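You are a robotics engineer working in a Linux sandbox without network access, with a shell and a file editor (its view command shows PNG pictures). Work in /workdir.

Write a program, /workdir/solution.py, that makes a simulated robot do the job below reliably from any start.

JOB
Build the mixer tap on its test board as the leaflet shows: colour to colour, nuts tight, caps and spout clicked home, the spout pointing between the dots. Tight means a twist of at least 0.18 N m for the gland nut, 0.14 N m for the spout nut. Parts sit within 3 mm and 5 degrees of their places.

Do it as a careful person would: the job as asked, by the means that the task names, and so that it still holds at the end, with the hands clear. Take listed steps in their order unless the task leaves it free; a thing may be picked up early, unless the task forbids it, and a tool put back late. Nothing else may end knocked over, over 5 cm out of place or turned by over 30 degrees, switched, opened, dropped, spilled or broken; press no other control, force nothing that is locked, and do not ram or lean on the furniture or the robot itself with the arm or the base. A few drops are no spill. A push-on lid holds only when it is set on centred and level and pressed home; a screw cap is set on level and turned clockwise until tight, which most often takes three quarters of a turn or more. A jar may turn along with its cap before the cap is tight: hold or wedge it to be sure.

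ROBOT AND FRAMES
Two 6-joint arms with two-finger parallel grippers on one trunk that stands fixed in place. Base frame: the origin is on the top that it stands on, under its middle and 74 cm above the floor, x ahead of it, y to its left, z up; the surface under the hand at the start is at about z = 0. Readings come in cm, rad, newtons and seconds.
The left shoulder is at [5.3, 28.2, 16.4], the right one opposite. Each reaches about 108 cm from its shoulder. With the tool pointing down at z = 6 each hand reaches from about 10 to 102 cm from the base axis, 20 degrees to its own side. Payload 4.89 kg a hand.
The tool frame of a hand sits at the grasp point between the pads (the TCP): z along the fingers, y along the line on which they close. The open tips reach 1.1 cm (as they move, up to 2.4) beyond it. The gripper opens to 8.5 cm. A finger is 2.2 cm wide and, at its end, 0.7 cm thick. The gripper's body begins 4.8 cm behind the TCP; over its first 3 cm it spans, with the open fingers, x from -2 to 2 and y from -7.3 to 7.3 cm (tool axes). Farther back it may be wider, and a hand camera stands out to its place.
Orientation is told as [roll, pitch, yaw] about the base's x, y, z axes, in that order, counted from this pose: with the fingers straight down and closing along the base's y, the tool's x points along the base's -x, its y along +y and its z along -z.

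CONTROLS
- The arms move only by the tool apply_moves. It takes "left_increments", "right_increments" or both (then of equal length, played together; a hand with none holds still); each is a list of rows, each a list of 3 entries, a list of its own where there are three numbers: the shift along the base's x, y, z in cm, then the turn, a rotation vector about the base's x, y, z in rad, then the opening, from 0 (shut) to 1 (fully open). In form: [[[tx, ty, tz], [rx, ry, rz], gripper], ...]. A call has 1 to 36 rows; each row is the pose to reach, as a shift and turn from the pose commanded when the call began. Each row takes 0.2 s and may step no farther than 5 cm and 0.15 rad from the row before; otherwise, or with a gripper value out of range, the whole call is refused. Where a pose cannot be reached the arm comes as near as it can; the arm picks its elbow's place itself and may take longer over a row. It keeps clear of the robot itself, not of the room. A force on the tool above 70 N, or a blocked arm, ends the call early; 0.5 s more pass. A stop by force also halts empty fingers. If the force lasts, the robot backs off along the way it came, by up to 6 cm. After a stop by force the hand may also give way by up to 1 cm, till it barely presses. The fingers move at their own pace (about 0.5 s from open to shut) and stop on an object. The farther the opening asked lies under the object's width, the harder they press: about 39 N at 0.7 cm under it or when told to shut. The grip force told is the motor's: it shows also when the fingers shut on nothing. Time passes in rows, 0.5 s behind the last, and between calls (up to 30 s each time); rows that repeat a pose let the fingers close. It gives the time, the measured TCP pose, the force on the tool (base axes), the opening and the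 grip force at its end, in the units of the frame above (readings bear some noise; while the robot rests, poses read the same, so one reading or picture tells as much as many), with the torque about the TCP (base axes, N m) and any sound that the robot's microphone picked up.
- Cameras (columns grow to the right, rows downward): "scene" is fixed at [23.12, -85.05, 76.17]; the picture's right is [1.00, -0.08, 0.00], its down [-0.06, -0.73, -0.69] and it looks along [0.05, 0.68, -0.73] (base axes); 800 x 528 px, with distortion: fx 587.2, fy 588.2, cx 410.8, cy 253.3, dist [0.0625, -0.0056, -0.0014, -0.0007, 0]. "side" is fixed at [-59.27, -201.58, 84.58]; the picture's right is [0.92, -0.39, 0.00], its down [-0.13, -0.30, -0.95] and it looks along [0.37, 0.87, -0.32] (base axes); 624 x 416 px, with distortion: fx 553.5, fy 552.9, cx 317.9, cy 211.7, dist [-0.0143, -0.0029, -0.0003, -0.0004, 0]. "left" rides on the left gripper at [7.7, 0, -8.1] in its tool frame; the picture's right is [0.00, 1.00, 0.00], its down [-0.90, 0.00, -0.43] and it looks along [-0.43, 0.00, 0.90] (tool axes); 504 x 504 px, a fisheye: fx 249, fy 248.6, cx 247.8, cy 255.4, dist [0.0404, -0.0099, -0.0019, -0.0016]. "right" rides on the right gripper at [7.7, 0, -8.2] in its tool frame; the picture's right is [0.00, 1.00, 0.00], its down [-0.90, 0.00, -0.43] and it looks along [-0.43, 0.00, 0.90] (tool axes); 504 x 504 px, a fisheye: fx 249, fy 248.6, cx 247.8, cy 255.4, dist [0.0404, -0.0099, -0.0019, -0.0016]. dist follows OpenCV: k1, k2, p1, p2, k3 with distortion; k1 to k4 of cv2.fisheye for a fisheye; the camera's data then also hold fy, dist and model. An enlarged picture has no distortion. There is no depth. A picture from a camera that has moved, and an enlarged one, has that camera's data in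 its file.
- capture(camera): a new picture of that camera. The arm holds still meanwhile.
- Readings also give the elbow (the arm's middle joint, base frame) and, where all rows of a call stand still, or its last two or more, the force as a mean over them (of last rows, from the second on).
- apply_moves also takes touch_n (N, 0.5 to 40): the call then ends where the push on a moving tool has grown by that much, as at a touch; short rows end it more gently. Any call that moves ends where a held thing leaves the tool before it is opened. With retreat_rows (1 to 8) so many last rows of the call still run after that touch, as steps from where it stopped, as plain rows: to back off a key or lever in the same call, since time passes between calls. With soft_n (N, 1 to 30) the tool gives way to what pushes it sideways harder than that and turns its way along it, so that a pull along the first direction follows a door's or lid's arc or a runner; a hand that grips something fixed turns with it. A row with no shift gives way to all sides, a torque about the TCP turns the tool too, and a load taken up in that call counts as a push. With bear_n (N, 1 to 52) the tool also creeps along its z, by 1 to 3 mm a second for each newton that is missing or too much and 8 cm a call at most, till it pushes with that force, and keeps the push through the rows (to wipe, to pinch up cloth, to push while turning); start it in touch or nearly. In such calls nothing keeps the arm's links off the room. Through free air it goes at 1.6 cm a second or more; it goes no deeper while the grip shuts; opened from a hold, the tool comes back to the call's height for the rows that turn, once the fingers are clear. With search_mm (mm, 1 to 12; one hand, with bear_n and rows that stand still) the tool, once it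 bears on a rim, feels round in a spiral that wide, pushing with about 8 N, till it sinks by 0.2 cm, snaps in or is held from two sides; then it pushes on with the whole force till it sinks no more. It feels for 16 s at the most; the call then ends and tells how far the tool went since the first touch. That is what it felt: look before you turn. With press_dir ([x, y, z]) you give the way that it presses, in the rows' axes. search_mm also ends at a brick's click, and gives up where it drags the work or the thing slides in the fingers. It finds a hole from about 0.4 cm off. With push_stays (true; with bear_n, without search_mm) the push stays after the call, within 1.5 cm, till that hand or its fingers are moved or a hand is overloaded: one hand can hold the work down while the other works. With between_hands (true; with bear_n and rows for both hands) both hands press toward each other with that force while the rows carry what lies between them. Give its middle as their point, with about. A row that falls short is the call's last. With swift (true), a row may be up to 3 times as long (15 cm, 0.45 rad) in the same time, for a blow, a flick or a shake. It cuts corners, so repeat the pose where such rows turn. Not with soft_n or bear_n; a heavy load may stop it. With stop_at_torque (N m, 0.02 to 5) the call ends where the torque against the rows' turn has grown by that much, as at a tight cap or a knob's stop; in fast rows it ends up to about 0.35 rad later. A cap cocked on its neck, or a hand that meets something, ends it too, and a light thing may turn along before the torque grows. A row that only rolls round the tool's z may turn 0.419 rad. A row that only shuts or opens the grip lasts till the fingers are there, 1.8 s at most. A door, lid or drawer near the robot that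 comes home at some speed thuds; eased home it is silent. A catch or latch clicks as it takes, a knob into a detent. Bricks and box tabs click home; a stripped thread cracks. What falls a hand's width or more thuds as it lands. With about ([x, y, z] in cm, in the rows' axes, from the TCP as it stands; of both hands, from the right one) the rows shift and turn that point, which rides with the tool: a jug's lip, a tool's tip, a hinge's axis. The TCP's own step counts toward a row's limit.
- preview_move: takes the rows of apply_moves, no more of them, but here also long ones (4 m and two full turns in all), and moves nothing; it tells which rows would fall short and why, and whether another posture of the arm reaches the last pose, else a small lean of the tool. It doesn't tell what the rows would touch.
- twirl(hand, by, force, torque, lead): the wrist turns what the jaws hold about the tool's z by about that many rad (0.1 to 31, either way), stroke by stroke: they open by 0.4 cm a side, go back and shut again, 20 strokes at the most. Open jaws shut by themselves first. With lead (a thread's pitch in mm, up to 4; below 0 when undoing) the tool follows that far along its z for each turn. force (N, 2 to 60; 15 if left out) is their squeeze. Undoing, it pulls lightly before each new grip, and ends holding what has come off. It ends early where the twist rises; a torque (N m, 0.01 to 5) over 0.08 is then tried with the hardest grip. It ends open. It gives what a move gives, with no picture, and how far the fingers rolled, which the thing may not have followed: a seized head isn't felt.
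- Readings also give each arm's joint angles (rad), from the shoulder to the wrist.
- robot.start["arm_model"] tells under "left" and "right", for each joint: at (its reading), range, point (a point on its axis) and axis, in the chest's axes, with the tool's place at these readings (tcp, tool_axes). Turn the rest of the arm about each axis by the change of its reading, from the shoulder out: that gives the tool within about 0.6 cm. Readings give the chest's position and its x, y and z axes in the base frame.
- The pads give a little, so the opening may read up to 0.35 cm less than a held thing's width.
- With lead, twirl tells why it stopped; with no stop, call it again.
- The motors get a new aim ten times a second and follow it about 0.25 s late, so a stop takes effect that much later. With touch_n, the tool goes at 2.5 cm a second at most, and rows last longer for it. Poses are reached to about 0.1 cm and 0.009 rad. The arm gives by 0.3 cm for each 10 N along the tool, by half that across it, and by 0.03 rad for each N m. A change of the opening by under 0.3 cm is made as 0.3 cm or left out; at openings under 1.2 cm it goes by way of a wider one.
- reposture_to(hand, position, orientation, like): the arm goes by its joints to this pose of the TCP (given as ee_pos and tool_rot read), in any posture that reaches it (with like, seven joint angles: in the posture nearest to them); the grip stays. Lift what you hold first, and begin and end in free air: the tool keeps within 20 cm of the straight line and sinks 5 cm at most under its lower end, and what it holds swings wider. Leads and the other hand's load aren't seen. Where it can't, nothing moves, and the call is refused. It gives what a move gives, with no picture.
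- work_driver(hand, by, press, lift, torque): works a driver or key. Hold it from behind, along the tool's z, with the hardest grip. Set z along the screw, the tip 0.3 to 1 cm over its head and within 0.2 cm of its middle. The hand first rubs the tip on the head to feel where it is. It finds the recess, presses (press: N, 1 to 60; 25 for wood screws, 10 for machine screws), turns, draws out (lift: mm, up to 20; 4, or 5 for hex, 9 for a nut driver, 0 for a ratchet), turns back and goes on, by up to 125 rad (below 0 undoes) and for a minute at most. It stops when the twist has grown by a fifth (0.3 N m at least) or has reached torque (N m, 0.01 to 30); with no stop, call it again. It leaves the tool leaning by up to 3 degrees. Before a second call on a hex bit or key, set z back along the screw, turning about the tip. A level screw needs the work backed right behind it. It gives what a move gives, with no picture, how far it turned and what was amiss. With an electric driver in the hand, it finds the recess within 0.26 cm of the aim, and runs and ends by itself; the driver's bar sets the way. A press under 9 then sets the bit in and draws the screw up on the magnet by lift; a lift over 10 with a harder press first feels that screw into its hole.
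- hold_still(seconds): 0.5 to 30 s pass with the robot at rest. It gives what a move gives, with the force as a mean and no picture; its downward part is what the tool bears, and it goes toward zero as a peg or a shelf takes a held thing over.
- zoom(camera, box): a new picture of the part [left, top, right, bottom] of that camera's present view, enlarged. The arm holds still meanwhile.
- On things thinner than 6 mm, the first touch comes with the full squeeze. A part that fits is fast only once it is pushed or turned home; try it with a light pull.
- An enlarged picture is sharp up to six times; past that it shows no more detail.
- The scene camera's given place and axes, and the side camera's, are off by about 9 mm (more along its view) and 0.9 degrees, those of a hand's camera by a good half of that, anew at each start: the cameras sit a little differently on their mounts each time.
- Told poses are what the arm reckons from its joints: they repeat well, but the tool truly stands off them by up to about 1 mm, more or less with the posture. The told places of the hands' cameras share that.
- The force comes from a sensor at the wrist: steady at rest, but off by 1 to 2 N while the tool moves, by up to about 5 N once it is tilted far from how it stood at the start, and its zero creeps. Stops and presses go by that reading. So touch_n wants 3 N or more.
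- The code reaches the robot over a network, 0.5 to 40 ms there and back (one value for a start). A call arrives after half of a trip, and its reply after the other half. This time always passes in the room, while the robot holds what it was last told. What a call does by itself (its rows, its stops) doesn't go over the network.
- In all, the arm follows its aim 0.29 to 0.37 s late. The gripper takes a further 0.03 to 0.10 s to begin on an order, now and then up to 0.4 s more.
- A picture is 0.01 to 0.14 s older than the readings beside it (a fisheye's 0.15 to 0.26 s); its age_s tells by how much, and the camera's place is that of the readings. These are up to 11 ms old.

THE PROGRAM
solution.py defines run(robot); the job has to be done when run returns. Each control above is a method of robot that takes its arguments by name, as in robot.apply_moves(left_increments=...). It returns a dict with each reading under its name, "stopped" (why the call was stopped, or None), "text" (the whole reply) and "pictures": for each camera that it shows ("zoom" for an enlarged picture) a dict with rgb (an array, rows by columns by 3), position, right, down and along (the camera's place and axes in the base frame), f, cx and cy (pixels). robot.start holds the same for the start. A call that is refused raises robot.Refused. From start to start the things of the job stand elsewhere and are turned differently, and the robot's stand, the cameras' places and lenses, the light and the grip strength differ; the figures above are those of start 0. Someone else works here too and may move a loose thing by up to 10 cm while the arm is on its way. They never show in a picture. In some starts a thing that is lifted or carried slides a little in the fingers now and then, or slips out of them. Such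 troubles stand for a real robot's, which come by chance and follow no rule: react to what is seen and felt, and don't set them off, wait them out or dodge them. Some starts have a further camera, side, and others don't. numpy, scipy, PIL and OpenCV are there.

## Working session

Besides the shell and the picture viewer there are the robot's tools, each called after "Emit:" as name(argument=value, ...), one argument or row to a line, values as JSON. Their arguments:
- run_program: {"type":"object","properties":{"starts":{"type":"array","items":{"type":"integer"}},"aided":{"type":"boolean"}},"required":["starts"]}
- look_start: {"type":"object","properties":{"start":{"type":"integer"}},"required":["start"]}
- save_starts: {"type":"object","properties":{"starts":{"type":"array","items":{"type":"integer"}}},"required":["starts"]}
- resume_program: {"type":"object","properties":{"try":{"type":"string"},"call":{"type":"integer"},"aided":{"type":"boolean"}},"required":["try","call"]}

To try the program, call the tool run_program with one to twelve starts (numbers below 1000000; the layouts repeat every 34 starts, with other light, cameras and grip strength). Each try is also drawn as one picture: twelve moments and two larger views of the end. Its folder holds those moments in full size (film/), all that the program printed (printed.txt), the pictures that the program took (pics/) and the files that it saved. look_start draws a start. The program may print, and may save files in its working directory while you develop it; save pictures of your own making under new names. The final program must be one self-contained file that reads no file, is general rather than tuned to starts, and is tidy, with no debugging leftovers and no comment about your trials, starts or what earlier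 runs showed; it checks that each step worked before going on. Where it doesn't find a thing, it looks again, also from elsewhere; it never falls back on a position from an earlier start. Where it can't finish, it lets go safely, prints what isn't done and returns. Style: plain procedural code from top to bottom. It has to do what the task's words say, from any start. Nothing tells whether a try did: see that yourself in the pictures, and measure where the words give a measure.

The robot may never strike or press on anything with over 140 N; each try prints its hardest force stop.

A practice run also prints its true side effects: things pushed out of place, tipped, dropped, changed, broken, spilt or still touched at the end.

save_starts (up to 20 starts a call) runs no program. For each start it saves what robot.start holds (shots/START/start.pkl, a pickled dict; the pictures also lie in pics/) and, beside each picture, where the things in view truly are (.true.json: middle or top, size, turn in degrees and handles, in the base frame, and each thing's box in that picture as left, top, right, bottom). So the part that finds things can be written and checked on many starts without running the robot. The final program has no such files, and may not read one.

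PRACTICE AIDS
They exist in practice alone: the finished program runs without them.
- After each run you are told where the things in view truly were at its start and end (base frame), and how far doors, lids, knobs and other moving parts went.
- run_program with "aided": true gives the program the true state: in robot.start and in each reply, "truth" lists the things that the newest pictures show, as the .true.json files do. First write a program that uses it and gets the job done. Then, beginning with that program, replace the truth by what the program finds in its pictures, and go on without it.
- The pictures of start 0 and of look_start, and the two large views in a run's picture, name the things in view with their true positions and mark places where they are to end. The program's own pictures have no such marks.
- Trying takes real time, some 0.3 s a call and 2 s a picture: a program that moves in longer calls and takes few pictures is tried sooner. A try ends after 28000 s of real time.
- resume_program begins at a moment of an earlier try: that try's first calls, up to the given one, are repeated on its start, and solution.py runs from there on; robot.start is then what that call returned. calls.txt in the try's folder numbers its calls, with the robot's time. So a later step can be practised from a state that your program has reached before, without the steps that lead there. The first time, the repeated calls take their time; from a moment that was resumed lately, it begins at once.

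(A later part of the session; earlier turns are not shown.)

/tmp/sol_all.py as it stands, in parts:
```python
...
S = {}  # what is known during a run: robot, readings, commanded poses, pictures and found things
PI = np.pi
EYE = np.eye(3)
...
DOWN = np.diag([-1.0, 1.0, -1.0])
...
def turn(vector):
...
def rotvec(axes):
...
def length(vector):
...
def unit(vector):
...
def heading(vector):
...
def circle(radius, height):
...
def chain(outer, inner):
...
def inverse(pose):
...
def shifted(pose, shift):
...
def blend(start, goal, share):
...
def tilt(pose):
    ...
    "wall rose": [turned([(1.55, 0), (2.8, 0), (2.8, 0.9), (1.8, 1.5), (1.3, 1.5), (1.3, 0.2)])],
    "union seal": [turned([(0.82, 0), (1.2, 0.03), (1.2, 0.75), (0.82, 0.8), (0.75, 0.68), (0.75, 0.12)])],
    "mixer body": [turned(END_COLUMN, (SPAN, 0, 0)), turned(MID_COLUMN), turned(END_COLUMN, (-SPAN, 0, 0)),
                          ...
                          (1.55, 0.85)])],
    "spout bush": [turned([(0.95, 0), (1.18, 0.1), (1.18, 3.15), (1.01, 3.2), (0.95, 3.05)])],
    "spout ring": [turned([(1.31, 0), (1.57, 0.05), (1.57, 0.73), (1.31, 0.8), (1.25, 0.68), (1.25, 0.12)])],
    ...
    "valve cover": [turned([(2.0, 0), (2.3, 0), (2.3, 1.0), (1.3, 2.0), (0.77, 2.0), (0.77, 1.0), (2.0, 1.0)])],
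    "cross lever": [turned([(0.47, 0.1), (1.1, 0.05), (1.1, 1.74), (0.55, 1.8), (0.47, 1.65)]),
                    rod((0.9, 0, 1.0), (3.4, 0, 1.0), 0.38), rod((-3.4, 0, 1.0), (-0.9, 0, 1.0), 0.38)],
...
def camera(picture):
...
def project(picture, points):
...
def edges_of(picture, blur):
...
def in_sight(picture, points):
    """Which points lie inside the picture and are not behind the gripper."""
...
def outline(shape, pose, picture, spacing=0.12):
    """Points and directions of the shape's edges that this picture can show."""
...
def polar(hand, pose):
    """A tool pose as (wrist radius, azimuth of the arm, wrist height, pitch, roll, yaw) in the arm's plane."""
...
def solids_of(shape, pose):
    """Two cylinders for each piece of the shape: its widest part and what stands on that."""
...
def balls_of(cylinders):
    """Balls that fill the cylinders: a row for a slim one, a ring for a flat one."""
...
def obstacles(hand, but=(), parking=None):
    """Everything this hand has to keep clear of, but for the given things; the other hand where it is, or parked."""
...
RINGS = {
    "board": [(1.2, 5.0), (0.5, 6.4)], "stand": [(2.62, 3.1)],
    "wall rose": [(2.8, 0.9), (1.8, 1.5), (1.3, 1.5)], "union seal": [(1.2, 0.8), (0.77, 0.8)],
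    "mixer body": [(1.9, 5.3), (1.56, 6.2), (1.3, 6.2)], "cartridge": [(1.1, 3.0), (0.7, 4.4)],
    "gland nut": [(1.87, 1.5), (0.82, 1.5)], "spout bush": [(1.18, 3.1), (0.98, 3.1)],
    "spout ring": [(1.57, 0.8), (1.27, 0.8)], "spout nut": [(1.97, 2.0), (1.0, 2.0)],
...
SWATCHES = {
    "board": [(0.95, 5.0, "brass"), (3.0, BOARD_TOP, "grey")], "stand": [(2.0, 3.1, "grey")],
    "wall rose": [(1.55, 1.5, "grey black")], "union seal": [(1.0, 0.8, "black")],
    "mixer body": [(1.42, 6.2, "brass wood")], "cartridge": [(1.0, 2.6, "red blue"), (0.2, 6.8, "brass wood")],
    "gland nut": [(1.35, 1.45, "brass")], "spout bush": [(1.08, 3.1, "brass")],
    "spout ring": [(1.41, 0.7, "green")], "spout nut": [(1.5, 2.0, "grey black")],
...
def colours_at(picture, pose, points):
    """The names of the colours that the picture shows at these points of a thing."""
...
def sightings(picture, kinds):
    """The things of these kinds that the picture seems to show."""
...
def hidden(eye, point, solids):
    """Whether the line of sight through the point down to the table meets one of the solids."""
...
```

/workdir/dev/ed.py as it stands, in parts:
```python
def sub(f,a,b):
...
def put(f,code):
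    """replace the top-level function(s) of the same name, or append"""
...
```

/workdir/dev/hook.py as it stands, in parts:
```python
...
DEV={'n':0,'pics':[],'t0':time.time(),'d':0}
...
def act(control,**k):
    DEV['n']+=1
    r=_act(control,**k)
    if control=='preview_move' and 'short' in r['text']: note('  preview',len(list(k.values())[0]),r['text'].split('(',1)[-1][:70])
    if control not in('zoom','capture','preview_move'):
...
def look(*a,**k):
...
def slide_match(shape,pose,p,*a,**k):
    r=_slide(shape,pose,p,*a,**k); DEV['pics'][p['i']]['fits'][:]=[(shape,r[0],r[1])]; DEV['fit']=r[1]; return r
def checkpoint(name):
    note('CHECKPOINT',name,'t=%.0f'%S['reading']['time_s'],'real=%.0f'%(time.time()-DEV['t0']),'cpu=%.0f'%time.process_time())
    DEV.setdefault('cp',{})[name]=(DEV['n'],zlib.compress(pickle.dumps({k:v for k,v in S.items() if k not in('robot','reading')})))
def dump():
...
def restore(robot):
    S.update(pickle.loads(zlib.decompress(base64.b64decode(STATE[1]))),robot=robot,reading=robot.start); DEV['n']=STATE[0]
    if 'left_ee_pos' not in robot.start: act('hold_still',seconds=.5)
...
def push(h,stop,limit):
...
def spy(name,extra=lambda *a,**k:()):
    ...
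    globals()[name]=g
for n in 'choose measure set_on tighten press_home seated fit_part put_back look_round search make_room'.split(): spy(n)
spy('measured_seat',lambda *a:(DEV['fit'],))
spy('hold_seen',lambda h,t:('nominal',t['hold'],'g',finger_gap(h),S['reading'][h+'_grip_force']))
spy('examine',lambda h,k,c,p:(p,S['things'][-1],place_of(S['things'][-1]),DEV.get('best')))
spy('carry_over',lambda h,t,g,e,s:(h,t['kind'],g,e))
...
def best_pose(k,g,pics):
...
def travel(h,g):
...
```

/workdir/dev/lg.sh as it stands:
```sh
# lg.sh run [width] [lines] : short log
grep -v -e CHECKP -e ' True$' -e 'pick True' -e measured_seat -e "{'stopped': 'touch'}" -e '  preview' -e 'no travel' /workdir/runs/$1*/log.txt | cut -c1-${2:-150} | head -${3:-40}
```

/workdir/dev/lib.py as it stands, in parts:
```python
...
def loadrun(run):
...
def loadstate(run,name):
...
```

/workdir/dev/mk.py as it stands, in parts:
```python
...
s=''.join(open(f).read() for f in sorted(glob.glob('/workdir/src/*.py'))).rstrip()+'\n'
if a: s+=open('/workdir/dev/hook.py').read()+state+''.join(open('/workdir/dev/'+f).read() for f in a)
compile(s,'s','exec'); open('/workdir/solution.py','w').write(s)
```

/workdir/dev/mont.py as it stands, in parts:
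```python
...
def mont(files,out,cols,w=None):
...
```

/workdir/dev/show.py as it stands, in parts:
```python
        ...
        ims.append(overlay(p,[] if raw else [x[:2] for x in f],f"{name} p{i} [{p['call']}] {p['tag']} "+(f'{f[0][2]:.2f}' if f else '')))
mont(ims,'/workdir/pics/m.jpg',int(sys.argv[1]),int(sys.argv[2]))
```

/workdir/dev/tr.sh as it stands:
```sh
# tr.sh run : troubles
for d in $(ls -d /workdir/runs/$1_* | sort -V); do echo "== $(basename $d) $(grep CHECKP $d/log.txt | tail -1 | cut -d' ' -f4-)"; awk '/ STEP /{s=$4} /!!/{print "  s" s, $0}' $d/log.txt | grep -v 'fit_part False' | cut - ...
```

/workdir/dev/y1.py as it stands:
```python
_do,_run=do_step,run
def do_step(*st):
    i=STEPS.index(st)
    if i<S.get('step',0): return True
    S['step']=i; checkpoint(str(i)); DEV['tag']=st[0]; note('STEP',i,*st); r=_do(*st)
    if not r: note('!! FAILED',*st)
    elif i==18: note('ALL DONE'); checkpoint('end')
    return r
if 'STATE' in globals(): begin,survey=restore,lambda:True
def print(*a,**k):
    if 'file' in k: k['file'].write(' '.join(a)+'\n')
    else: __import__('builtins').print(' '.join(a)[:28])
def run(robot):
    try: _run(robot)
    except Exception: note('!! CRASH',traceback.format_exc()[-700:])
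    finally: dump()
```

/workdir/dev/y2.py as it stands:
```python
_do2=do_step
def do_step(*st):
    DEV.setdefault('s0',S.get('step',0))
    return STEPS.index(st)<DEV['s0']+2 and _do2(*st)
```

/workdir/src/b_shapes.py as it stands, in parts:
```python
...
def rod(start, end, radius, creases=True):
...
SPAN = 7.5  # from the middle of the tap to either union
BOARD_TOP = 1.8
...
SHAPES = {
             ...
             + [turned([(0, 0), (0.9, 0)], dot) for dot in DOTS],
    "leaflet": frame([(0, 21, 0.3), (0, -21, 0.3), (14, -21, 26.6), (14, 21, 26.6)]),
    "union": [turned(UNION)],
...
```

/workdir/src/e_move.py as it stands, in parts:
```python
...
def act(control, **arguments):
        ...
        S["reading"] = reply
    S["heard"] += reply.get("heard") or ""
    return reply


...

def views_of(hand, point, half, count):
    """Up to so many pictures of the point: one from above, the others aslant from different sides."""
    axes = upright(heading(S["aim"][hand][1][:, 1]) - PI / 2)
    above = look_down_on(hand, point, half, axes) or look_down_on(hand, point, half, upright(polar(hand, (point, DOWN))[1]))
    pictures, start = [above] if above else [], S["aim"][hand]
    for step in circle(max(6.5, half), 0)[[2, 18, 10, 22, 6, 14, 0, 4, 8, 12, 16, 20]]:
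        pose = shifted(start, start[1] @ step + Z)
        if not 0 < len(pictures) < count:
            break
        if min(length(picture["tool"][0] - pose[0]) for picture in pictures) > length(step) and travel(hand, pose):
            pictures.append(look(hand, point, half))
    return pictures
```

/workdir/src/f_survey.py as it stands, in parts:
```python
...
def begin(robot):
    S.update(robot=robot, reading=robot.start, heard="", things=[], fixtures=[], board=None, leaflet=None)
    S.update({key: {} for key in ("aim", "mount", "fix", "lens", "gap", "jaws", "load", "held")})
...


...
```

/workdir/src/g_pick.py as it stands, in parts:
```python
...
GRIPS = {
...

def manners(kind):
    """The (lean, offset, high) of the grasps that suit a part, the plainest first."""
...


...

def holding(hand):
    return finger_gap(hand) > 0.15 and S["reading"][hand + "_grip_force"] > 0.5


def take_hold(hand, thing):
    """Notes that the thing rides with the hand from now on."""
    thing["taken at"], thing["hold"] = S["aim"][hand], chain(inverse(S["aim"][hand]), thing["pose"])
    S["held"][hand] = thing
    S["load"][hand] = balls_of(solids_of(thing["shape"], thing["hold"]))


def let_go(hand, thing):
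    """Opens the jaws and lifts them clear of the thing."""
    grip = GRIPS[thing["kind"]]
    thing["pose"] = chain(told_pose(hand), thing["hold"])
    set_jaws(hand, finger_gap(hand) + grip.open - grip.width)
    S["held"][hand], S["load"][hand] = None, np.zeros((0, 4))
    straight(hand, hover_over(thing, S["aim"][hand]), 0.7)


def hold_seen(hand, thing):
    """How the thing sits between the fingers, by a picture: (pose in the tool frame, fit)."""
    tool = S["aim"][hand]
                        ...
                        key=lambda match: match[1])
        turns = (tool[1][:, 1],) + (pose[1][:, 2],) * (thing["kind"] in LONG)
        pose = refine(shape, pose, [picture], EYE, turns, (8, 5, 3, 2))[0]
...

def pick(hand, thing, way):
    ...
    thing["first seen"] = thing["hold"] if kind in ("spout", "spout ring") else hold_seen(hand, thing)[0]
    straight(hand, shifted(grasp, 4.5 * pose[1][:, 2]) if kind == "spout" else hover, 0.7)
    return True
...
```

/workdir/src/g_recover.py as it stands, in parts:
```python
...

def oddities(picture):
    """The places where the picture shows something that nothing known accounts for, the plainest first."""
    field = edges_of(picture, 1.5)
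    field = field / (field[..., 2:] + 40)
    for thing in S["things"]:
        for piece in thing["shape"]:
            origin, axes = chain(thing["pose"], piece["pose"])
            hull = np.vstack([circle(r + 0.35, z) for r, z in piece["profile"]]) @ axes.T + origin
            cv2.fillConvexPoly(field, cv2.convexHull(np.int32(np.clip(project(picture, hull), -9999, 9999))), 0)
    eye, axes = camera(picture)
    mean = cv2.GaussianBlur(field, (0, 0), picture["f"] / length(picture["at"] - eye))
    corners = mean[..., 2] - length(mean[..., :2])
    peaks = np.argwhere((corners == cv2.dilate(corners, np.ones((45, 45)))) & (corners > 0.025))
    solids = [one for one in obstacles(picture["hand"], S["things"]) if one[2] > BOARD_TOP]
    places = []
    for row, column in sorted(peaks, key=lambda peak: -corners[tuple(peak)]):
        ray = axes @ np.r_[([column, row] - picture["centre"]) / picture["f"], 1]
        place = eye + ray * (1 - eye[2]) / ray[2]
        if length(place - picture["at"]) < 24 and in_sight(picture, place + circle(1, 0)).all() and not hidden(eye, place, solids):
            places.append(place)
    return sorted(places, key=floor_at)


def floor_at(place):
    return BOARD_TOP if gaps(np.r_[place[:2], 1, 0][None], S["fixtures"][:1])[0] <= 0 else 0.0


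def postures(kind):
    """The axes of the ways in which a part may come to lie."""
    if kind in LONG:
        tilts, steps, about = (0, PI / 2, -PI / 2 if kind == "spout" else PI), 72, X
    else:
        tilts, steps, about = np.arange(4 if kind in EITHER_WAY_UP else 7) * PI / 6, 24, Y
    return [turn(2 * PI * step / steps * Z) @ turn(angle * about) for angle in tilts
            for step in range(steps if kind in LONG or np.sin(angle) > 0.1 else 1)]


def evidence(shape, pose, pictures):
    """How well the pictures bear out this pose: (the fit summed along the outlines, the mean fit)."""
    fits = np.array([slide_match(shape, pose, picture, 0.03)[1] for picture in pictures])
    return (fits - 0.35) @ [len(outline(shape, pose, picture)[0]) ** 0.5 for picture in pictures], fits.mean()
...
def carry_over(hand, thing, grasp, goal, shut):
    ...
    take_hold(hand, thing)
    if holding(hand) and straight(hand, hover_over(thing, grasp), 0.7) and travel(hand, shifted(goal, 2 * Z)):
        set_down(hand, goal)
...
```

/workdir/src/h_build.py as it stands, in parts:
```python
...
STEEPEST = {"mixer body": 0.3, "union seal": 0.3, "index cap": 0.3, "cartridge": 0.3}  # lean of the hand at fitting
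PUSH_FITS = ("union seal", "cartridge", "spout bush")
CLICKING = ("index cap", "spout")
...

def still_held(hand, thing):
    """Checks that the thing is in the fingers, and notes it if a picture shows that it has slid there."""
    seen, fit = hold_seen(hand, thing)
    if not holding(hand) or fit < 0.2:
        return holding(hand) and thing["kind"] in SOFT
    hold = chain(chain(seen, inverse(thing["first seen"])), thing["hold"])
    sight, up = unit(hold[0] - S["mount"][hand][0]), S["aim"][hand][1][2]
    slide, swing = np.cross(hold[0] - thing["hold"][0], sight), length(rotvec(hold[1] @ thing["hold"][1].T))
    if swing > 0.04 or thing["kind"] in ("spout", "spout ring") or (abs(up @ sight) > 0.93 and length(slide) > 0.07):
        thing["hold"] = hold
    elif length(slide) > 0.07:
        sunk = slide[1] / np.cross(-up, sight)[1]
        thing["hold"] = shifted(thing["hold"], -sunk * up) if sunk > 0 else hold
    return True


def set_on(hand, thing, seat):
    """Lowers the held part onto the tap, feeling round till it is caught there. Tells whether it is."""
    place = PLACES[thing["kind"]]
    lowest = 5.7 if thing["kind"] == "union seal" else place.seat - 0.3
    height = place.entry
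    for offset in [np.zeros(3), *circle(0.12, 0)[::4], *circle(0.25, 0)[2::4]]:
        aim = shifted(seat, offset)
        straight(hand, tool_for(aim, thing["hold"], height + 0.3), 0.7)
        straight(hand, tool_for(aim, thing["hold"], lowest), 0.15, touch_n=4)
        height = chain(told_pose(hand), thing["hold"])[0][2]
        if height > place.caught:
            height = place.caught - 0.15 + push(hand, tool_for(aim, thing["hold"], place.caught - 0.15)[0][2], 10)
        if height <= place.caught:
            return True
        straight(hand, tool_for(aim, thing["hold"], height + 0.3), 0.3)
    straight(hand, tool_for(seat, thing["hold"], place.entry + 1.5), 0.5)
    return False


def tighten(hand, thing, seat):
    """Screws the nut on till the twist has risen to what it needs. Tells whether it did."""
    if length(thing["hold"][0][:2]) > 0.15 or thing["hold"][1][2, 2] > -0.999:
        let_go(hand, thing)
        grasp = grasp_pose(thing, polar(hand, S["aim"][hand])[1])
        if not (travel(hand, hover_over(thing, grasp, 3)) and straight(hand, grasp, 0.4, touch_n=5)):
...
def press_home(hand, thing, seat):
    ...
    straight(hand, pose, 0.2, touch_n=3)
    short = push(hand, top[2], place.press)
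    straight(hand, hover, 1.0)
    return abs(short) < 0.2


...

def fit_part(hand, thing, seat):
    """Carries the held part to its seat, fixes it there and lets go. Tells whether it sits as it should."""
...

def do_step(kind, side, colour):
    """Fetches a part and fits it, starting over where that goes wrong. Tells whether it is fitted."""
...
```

```bash
cd /workdir/dev && cat > t18.py <<'E'
from lib import *
ims=[]
for run,cp,ids in (('045','3',[1,14,24,46]),('042','9',[4]),('043','14',[4])):
    loadstate(run,cp); D=loadrun(run)
    gone={'045':'union seal','042':'spout bush','043':'cross lever'}[run]
    S['things']=[t for t in S['things'] if t['kind']!=gone or t.get('fitted')]
    for i in ids:
        p=D['pics'][i]
        field=edges_of(p,1.5); field=field/(field[...,2:]+40)
        mask=np.ones(field.shape[:2],np.float32)
        for thing in S["things"]:
            for piece in thing["shape"]:
                origin, axes = chain(thing["pose"], piece["pose"])
                hull = np.vstack([circle(r + 0.35, z) for r, z in piece["profile"]]) @ axes.T + origin
                cv2.fillConvexPoly(mask, cv2.convexHull(np.int32(np.clip(project(p, hull), -9999, 9999))), 0)
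        eye=camera(p)[0]
        mean=cv2.GaussianBlur(field*mask[...,None],(0,0),p['f']/length(p['at']-eye)); c=mean[...,2]-length(mean[...,:2])
        im=(p['rgb'][...,::-1]*(0.6+0.4*mask[...,None])).astype(np.uint8).copy()
        for r,k in np.argwhere((c==cv2.dilate(c,np.ones((45,45))))&(c>.02)): cv2.putText(im,'%d'%(c[r,k]*1000),(int(k),int(r)),0,.7,(255,0,0),2)
        ims.append(im); print(p['half'],p['rgb'].shape)
mont(ims,'/workdir/pics/m.jpg',3,420)
E
python t18.py
```

```text
15 (504, 504, 3)
15 (504, 504, 3)
15 (504, 504, 3)
14 (504, 504, 3)
15 (504, 504, 3)
15 (504, 504, 3)
```

View /workdir/pics/m.jpg

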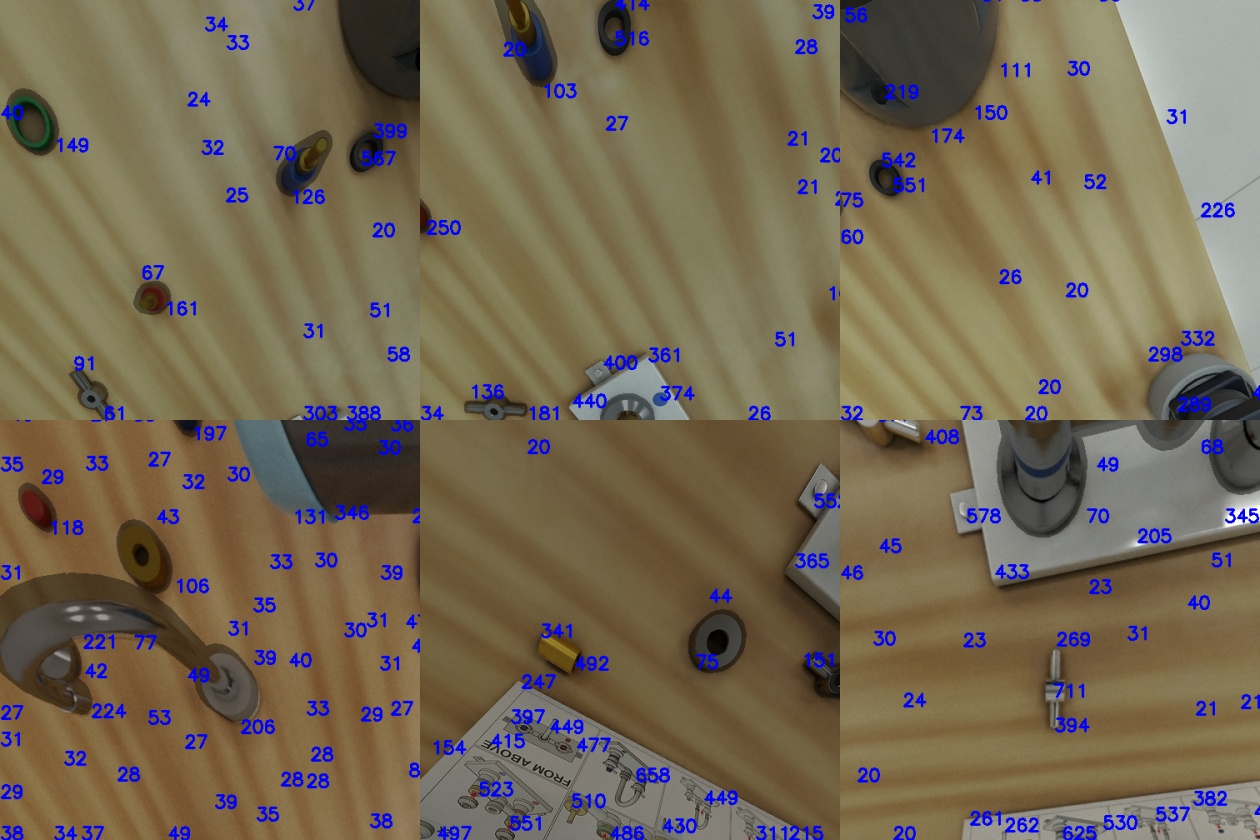

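```bash
cd /workdir/dev && cat > e1.py <<'E'
from ed import *
sub('src/e_move.py','''    S["heard"] += reply.get("heard") or ""
''','''    S["heard"] += reply.get("heard") or ""
    S["slipped"] |= "left the tool" in (reply.get("stopped") or "")
''')
sub('src/f_survey.py','heard="", things','heard="", slipped=False, things')
put('src/e_move.py','''
def views_of(hand, point, half, count):
    """Up to so many pictures of the point: one from above, the others aslant from different sides."""
    yaws = heading(S["aim"][hand][1][:, 1]) - PI / 2, *(polar(hand, (point, DOWN))[1] + np.array([0, 1.5, -1.5]))
    above = next(filter(None, (look_down_on(hand, point, half, upright(yaw)) for yaw in yaws)), None)
    pictures, start = [above] if above else [], S["aim"][hand]
    steps = circle(max(6.5, half), 0)[[2, 18, 10, 22, 6, 14, 0, 4, 8, 12, 16, 20]] @ start[1].T
    for step in np.vstack([steps + Z, 1.3 * steps + 8 * Z]):
        if not 0 < len(pictures) < count:
            break
        pose = shifted(start, step)
        if min(length((picture["tool"][0] - pose[0])[:2]) for picture in pictures) > 6 and travel(hand, pose):
            picture = look(hand, point, half)
            if in_sight(picture, point + circle(0.4 * half, 0)).mean() > 0.7:
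                pictures.append(picture)
    return pictures
''')
put('src/g_pick.py','''
def holding(hand):
    """Whether the readings allow that the held thing is still in the fingers; a soft one hardly shows in the force."""
    squeezed = S["reading"][hand + "_grip_force"] > 2 or S["held"][hand]["kind"] in SOFT
    return squeezed and finger_gap(hand) > 0.15 and not S["slipped"]


def take_hold(hand, thing):
    """Notes that the thing rides with the hand from now on."""
    thing["taken at"], thing["hold"] = S["aim"][hand], chain(inverse(S["aim"][hand]), thing["pose"])
    S["held"][hand], S["slipped"] = thing, False
    S["load"][hand] = balls_of(solids_of(thing["shape"], thing["hold"]))


def put_back(hand, thing):
    """Sets the held thing down where it was taken from, or failing that right below, and lets go."""
    if holding(hand) and travel(hand, lifted(thing, thing["taken at"])):
        set_down(hand, thing["taken at"])
    elif holding(hand):
        set_down(hand, shifted(S["aim"][hand], -chain(S["aim"][hand], thing["hold"])[0] * Z))
    let_go(hand, thing)
''')
sub('src/g_pick.py','''def manners(kind):''','''def lifted(thing, grasp):
    """Where the tool has drawn the thing clear: straight up out of its stand or off the tap, else the way it came."""
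    if thing["kind"] == "spout" and tilt(thing["pose"]) < 0.1:
        return shifted(grasp, 4.5 * thing["pose"][1][:, 2])
    return shifted(grasp, 5 * Z) if place_of(thing)[2] > 1.5 else hover_over(thing, grasp)


def manners(kind):''')
sub('src/g_pick.py','''    straight(hand, shifted(grasp, 4.5 * pose[1][:, 2]) if kind == "spout" else hover, 0.7)''','''    straight(hand, lifted(thing, grasp), 0.7)''')
sub('src/g_pick.py','''        turns = (tool[1][:, 1],) + (pose''','''        turns = (tool[1][:, 1],) * (thing["kind"] not in SOFT) + (pose''')
sub('src/b_shapes.py','''    "leaflet": frame''','''    "board's trim": [rod((x, y, 0), (x, y, BOARD_TOP), 0.7) for x in (-6, 5) for y in (5, -20)]
                    + [rod((-0.5, y, 0), (-0.5, y, 0.6), 1.7) for y in (6.1, -21.1)],
    "leaflet": frame''')
put('src/g_recover.py','''
def oddities(picture):
    """The places on the table or the board where the picture shows something that nothing known accounts for."""
    field = edges_of(picture, 1.5)
    field = field / (field[..., 2:] + 40)
    board = {"shape": SHAPES["board"] + SHAPES["board's trim"], "pose": on_board(0, SPAN, 0)}
    for thing in S["things"] + [board]:
        for piece in thing["shape"]:
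            origin, axes = chain(thing["pose"], piece["pose"])
            hull = np.vstack([circle(r + 0.35, z) for r, z in piece["profile"]]) @ axes.T + origin
            cv2.fillConvexPoly(field, cv2.convexHull(np.int32(np.clip(project(picture, hull), -9999, 9999))), 0)
    eye, axes = camera(picture)
    mean = cv2.GaussianBlur(field, (0, 0), picture["f"] / length(picture["at"] - eye))
    corners = mean[..., 2] - length(mean[..., :2])
    peaks = np.argwhere((corners == cv2.dilate(corners, np.ones((45, 45)))) & (corners > 0.27))
    solids = [one for one in obstacles(picture["hand"], S["things"]) if one[2] > BOARD_TOP]
    places = []
    for row, column in sorted(peaks, key=lambda peak: -corners[tuple(peak)]):
        ray = axes @ np.r_[([column, row] - picture["centre"]) / picture["f"], 1]
        place = eye + ray * (1 + floor_at(eye + ray * (BOARD_TOP - eye[2]) / ray[2]) - eye[2]) / ray[2]
        ground = colours_at(picture, (place, EYE), circle(4.5, -1))
        if ((place[2] > BOARD_TOP or ground.count("wood") + ground.count("brass") > 9)
                and in_sight(picture, place + circle(1, 0)).all() and not hidden(eye, place, solids)):
            places.append(place)
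    return places


def examine(hand, kind, colour, place, floors):
    """Looks closely for a part that rests at this place at one of these heights, however it lies.
    Notes and gives the part, or None."""
    shape = SHAPES[kind]
    size = max(radius_of(kind), height_of(shape) / 2)
    pictures = views_of(hand, np.r_[place[:2], np.mean(floors) + 1], 1.6 * size + 2, 3)
    if len(pictures) < 2:
        return None
    matches = [slide_match(shape, resting(shape, axes, np.r_[place[:2], floor]), pictures[0], 0.8 * size + 0.8)
               for axes in postures(kind) for floor in floors]
    matches.sort(key=lambda match: (0.25 - match[1]) * len(outline(shape, match[0], pictures[0], 0.3)[0]) ** 0.5)
    (_, fit), pose = best_pose(kind, [pose for pose, _ in matches[:4 + len(floors)]], pictures)
    inner = 0.88 * outline(shape, pose, pictures[0])[0] + 0.12 * middle_of(shape)
    colours = colours_at(pictures[0], pose, inner) if fit > 0.45 else ["none"]
    own = [name for name in colours if name in (colour or SWATCHES.get(kind, SWATCHES["wall rose"])[0][2] + " grey" * (kind in LONG))]
    thing = {"kind": kind, "shape": shape, "pose": pose, "colour": colour, "fit": fit}
    place = place_of(thing)
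    if len(own) < 0.2 * len(colours) or any(length(place_of(other) - place) < 0.8 for other in known(kind)):
        return None
    if place[2] < floor_at(place) + 0.3:
        place[2] = floor_at(place)
    axes = pose[1] @ turn(PI * X) if kind in EITHER_WAY_UP and tilt(pose) > PI / 2 else pose[1]
    thing["pose"] = resting(shape, turn(heading(axes[:, 0]) * Z) if tilt((place, axes)) < 0.1 else axes, place)
    S["things"].append(thing)
    return thing


def spot_part(hand, kind, colour, pictures, tried):
    """Examines the places not yet tried at which the pictures may show the part. Gives the part, or None."""
    places = [place_of(thing) for picture in pictures for thing in sightings(picture, [kind] * (kind in RINGS))
              if all(length(place_of(other) - place_of(thing)) > 1.5 for other in S["things"])]
    for place in places + [place for picture in pictures for place in oddities(picture)[:4]]:
        if all(length((place - other)[:2]) > 1.5 for other in tried):
            tried.append(place)
            thing = examine(hand, kind, colour, place, [floor_at(place)])
            if thing:
                return thing
    return None


def look_round(hand, thing, origin):
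    """Looks for a part where it was last known, on the tap too, round that place and along the way that it came
    from its origin. Gives the part, or None."""
    forget(thing)
    kind, last, tried = thing["kind"], place_of(thing), []
    colour = thing["colour"] if thing["colour"] in ("red", "blue") else None
    set_jaws(hand, 4)
    found = None
    if min(length((on_board(0, y, 0)[0] - last)[:2]) for y in (-SPAN, 0, SPAN)) < 2.5:
        found = examine(hand, kind, colour, last, np.arange(PLACES[kind].seat, PLACES[kind].entry + 0.3, 0.7))
    for place in [last, origin, (last + origin) / 2, *(last + circle(16, 0)[::4])]:
        found = found or spot_part(hand, kind, colour, views_of(hand, np.r_[place[:2], 1], 15, 1), tried)
    return found
''')
sub('src/g_recover.py','''straight(hand, hover_over(thing, grasp), 0.7) and travel''','''straight(hand, lifted(thing, grasp), 0.7) and travel''')
put('src/h_build.py','''
def still_held(hand, thing):
    """Checks that the thing is in the fingers, and notes it if a picture shows that it has slid there."""
    seen, fit = hold_seen(hand, thing)
    S["slipped"] |= fit < 0.2 and S["reading"][hand + "_grip_force"] < 0.7
    if not holding(hand) or fit < 0.2:
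        return holding(hand) and thing["kind"] in SOFT
    hold = chain(chain(seen, inverse(thing["first seen"])), thing["hold"])
    sight, up = unit(hold[0] - S["mount"][hand][0]), S["aim"][hand][1][2]
    shift, swing = hold[0] - thing["hold"][0], length(rotvec(hold[1] @ thing["hold"][1].T))
    slide = np.cross(shift, sight)
    if swing > 0.04 or thing["kind"] in ("spout", "spout ring") or (abs(up @ sight) > 0.93 and length(slide) > 0.07):
        thing["hold"] = hold
    elif length(slide) > 0.07:
        sunk = slide[1] / np.cross(-up, sight)[1]
        thing["hold"] = shifted(thing["hold"], -sunk * up if sunk > 0 else shift - sight * (shift @ up) / (sight @ up))
    return True


def take_on_tap(hand, thing):
    """Takes hold of a part that sits on the tap, squarely from above. Tells whether it did."""
    set_jaws(hand, GRIPS[thing["kind"]].open)
    for yaw in (0, PI) if thing["kind"] in LONG else polar(hand, (thing["pose"][0], DOWN))[1] + np.array([0, 0.8, -0.8]):
        grasp = grasp_pose(thing, yaw)
        if travel(hand, hover_over(thing, grasp, 3)) and straight(hand, grasp, 0.4, touch_n=5):
            set_jaws(hand, GRIPS[thing["kind"]].shut)
            take_hold(hand, thing)
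            return True
    return False


def tighten(hand, thing):
    """Screws the held nut on till the twist has risen to what it needs. Tells whether it did."""
    rise(hand, -0.1)
    tight = False
    for _ in range(3):
        stop = act("twirl", hand=hand, by=24, force=20, torque=TWISTS[thing["kind"]], lead=1.5)["stopped"]
        tight = "rose to the torque" in (stop or "")
        if tight:
            break
    S["aim"][hand], S["jaws"][hand] = told_pose(hand), finger_gap(hand)
    return tight


def fit_part(hand, thing, seat):
    """Carries the held part to its seat and sets it on, or else puts it back. Tells whether it is on."""
    if (holding(hand) and travel(hand, tool_for(seat, thing["hold"], PLACES[thing["kind"]].entry + 1.5))
            and still_held(hand, thing) and set_on(hand, thing, seat)):
        return True
    put_back(hand, thing)
    return False


def do_step(kind, side, colour):
    """Fetches a part and fits it, starting over where that goes wrong. Tells whether it is fitted."""
    planned, failed, S["heard"] = planned_seat(kind, side), [], ""
    for _ in range(12):
        if not (loose(kind, colour) or search(kind, colour)):
            return False
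        choice = choose([thing for thing in loose(kind, colour) if tilt(thing["pose"]) < 0.1], planned, failed)
        if choice is None:
            if not make_room(loose(kind, colour)):
                return False
            continue
        thing, hand, way, spin = choice
        hold, origin = chain(inverse(grasp_pose(thing, *way)), thing["pose"]), place_of(thing)
        seat = measured_seat(hand, kind, planned, upright(heading(-tool_for(chain(planned, spin), hold, 0)[1][:, 0])))
        seat = seat and chain(seat, spin)
        if seat and pick(hand, thing, way) and deliver(hand, thing, seat) and secure(hand, thing, seat):
            return True
        failed.append((hand, way[0]))
        thing = look_round(hand, thing, origin)
        if seat and thing and rests_on(thing, seat) and secure(hand, thing, seat):
            return True
    return False
''')
sub('src/h_build.py','def fit_part(','def deliver(')
sub('src/h_build.py','def do_step(','''def rests_on(thing, seat):
    """Whether the loose part rests squarely on its seat, so that it only has to be fixed there."""
    askew = thing["kind"] in ("mixer body", "cross lever") and abs(thing["pose"][1][:, 0] @ seat[1][:, 1]) > 0.06
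    return tilt(thing["pose"]) < 0.1 and length((thing["pose"][0] - seat[0])[:2]) < 0.3 and not askew


def secure(hand, thing, seat):
    """Fixes a part that has been set on the tap, and lets go. Tells whether it sits as it should."""
    kind, place, fixed = thing["kind"], PLACES[thing["kind"]], True
    if kind in TWISTS and S["held"][hand] and (length(thing["hold"][0][:2]) > 0.15 or thing["hold"][1][2, 2] > -0.999):
        let_go(hand, thing)
    if not (place.press or S["held"][hand] or take_on_tap(hand, thing)):
        return False
    if kind in TWISTS:
        fixed = tighten(hand, thing)
    elif kind == "spout":
        now = chain(S["aim"][hand], thing["hold"])
        goal = np.r_[seat[0][:2], now[0][2]], seat[1]
        if length(rotvec(now[1] @ goal[1].T)) > 0.02:
            follow(hand, [chain(blend(now, goal, share), inverse(thing["hold"])) for share in np.linspace(0, 1, 30)])
        push(hand, tool_for(seat, thing["hold"], place.seat - 2)[0][2], 20 if "snap" in S["heard"] else 56)
    elif S["held"][hand] and kind in ("cartridge", "spout bush", "index cap"):
        push(hand, tool_for(seat, thing["hold"], place.seat)[0][2], 20)
    if S["held"][hand]:
        let_go(hand, thing)
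    if kind in PUSH_FITS:
        fixed = press_home(hand, thing, seat)
    if kind in CLICKING:
        fixed = "snap" in S["heard"]
    if fixed and (seated(hand, thing, seat) or place.press and press_home(hand, thing, seat) and seated(hand, thing, seat)):
        thing.update(pose=seat, fitted=True)
    return "fitted" in thing


def do_step(''')
sub('src/h_build.py','''PUSH_FITS = ("union seal", "cartridge", "spout bush")''','''PUSH_FITS = ("union seal", "cartridge", "spout bush", "index cap")''')
sub('src/h_build.py','''    short = push(hand, top[2], place.press)
''','''    short = push(hand, top[2], place.press)
    if thing["kind"] in SOFT:
        set_jaws(hand, place.fingers + 1.5)
''')
sub('src/h_build.py','''        if height <= place.caught:
            return True''','''        if height <= place.caught or S["slipped"]:
            return not S["slipped"]''')
sub('dev/hook.py','seated fit_part put_back','seated deliver secure take_on_tap put_back')
sub('dev/hook.py',"robot=robot,reading=robot.start);","robot=robot,reading=robot.start,slipped=False);")
sub('dev/hook.py',"spy('examine',lambda h,k,c,p:(p,S['things'][-1],place_of(S['things'][-1]),DEV.get('best')))","spy('examine',lambda h,k,c,p,f:(p,place_of(S['things'][-1])[2],DEV.pop('best',None)))")
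E
python e1.py && sed -i 's/fit_part False/deliver False/' tr.sh && cd .. && grep -h "left the tool" runs/04*/log.txt | cut -c1-110
```

```text
[180 p65] !! l apply [10.10 7.18 5.08] F [0.90 0.80 -0.60] g 4.51 {'stopped': 'the held thing left the tool'}
[705 p160] !! l apply [40.24 -9.19 5.72] F [0.30 -0.60 0.30] g 1.08 {'stopped': 'the held thing left the tool'
[211 p71] !! r apply [32.97 -22.23 2.55] F [0.70 -0.10 -0.30] g 2.24 {'stopped': 'the held thing left the tool
[522 p122] !! r apply [50.91 -4.07 15.63] F [1.20 -0.70 0.10] g 1.32 {'stopped': 'the held thing left the tool
[201 p71] !! r apply [18.86 -18.54 2.51] F [0.40 -1.30 0.50] g 2.28 {'stopped': 'the held thing left the tool'
[264 p83] !! r apply [18.89 -18.56 2.52] F [-0.20 -0.50 0.10] g 2.24 {'stopped': 'the held thing left the tool
[245 p78] !! r apply [44.09 -10.16 2.49] F [0.20 0.40 0.10] g 2.24 {'stopped': 'the held thing left the tool'}
[522 p3] !! r apply [50.95 -4.11 15.63] F [0.60 -0.10 0.10] g 1.32 {'stopped': 'the held thing left the tool',
[705 p3] !! l apply [40.22 -9.19 5.75] F [-0.40 0.20 0.10] g 1.08 {'stopped': 'the held thing left the tool'}
```

```bash
cd /workdir && python - <<'E'
import sys; sys.path.insert(0,'dev')
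from ed import *
sub('dev/hook.py',"    DEV['n']+=1\n","    DEV['n']+=1\n    assert DEV['n']<DEV.get('n0',0)+700,'too many calls'\n")
sub('dev/hook.py',"def checkpoint(name):\n","def checkpoint(name):\n    DEV['n0']=DEV['n']\n")
sub('dev/hook.py',"DEV['n']=STATE[0]","DEV['n']=DEV['n0']=STATE[0]")
E
python dev/mk.py 041_start0 3 y1.py y2.py; python -m pyflakes solution.py 2>&1 | head
```

```text
resume 041_start0 237
python3.13: No module named pyflakes
```

Emit:
resume_program(
  try="041_start0",
  call=237,
)

```text
start 0: the program ran to its end; ended at 625 s after 128 calls; force stops 0; side effects: none; picture: runs/046_start0/film.png
truly, at the start (base frame, cm): mixer body middle [12.0, 17.5, 3.1], turned -33.0 degrees; wall rose middle [17.7, -0.1, 0.8], turned -94.0 degrees; union seal middle [14.7, -34.5, 0.4], turned 27.0 degrees; red cartridge middle [36.6, -35.4, 3.5], turned -131.0 degrees; valve cover middle [53.6, 35.4, 1.0], turned 21.0 degrees; cross lever middle [44.2, -16.9, 0.9], turned -37.0 degrees; wall rose middle [19.1, -14.7, 0.8], turned -113.0 degrees; union seal middle [27.1, -19.0, 0.4], turned 171.0 degrees; blue cartridge middle [20.5, -36.6, 3.5], turned 2.0 degrees; valve cover middle [49.2, 7.5, 1.0], turned -40.0 degrees; cross lever middle [49.6, -30.8, 0.9], turned 83.0 degrees; spout bush middle [40.4, -0.1, 1.6], turned -106.0 degrees; spout ring middle [37.0, -51.5, 0.4], turned 130.0 degrees; gland nut middle [34.9, 14.5, 0.7], turned -84.0 degrees; red index cap middle [47.6, 26.2, 0.6], turned 12.0 degrees; gland nut middle [39.6, 32.3, 0.7], turned 68.0 degrees
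truly, at the end (base frame, cm): mixer body middle [31.5, 0.0, 6.7], turned -91.0 degrees; wall rose middle [31.5, -7.5, 2.6], turned -106.0 degrees; red cartridge middle [36.6, -35.4, 3.5], turned -131.0 degrees; valve cover middle [53.6, 35.4, 1.0], turned 21.0 degrees; cross lever middle [44.2, -16.9, 0.9], turned -37.0 degrees; wall rose middle [31.5, 7.5, 2.6], turned -83.0 degrees; blue cartridge middle [20.5, -36.6, 3.5], turned 2.0 degrees; valve cover middle [49.2, 7.5, 1.0], turned -40.0 degrees; cross lever middle [49.6, -30.8, 0.9], turned 83.0 degrees; spout bush middle [40.4, -0.1, 1.6], turned -106.0 degrees; spout ring middle [37.0, -51.5, 0.4], turned 130.0 degrees; gland nut middle [34.9, 14.5, 0.7], turned -84.0 degrees; red index cap middle [47.6, 26.2, 0.6], turned 12.0 degrees; gland nut middle [39.6, 32.3, 0.7], turned 68.0 degrees; blue index cap middle [31.0, 25.2, 0.6], turned -90.0 degrees; spout nut middle [41.3, -5.9, 1.0], turned -165.0 degrees
Not fitted: cartridge, cartr
```

```bash
cd /workdir && sh dev/lg.sh 046 150 30
```

```text
[237 p-1] STEP 3 union seal -1 None
[247 p-1] choose None
[262 p0] carry_over None right union seal ([15.52 -33.33 2.47] d<56.2 51.6 0.0>) ([16.84 -19.75 2.47] d<56.2 51.6 0.0>)
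[275 p4] examine useal(16.0,-21.1 0.79) [16.02 -21.08 0.00] 0.00 (19.82 0.79)
[275 p4] look_round useal(16.0,-21.1 0.79)
[277 p4] choose (useal(16.0,-21.1 0.79) right (0.59 0.15 0 False) ([0.00 0.00 0.00] <-60.0 0.0 0.0>))
[286 p7] measure (([16.00 -21.05 0.02] <-153.2 0.0 0.0>) 0.61)
[292 p8] hold_seen (([-0.25 0.00 2.92] d<-173.0 8.5 1.0>) 0.36) nominal ([-0.04 0.00 2.68] d<-173.0 8.5 1.0>) g 2.21 1.90
[296 p9] hold_seen (([-0.38 0.00 3.18] d<-173.0 8.5 1.0>) 0.54) nominal ([-0.04 0.00 2.68] d<-173.0 8.5 1.0>) g 2.21 1.70
[296 p9] still_held True ([-0.04 0.00 2.68] d<-173.0 8.5 1.0>)
[311 p9]  push 8.22 25 -> 0.00 9.16:6 8.96:7 8.68:8 8.42:8 8.22:9 8.22:13 8.24:1
[319 p11] measure (([31.57 -7.45 5.06] <-150.0 0.0 0.0>) 0.67)
[319 p11] STEP 4 mixer body 0 None
[321 p11] choose (mbody(12.1,17.5 y-33 0.85) right (3.14 0 0 False) ([0.00 0.00 0.00] <0.0 0.0 0.0>))
[333 p15] measure (([12.06 17.55 0.06] <-32.9 0.0 0.0>) 0.78)
[337 p16] hold_seen (([-0.06 0.00 5.19] d<179.9 0.7 -0.0>) 0.72) nominal ([0.00 0.00 5.28] d<180.0 0.0 0.0>) g 3.79 36.50
[341 p17] hold_seen (([0.32 0.00 5.33] d<178.3 -4.0 0.0>) 0.68) nominal ([0.00 0.00 5.28] d<180.0 0.0 0.0>) g 3.79 36.80
[341 p17] still_held True ([0.38 -0.00 5.42] d<178.4 -4.6 0.0>)
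[353 p17]  push 9.18 10 -> -0.33 10.92:3 10.45:-4 10.30:-3 10.09:1 10.02:4 9.44:-4 9.25:-4 9.01:-3 8.85:-1 8.85:-1
[361 p19] measure (([31.54 0.05 3.68] <-90.6 0.0 0.0>) 0.61)
```

```bash
cd /workdir && python dev/mk.py y1.py
```

```text
(no output)
```

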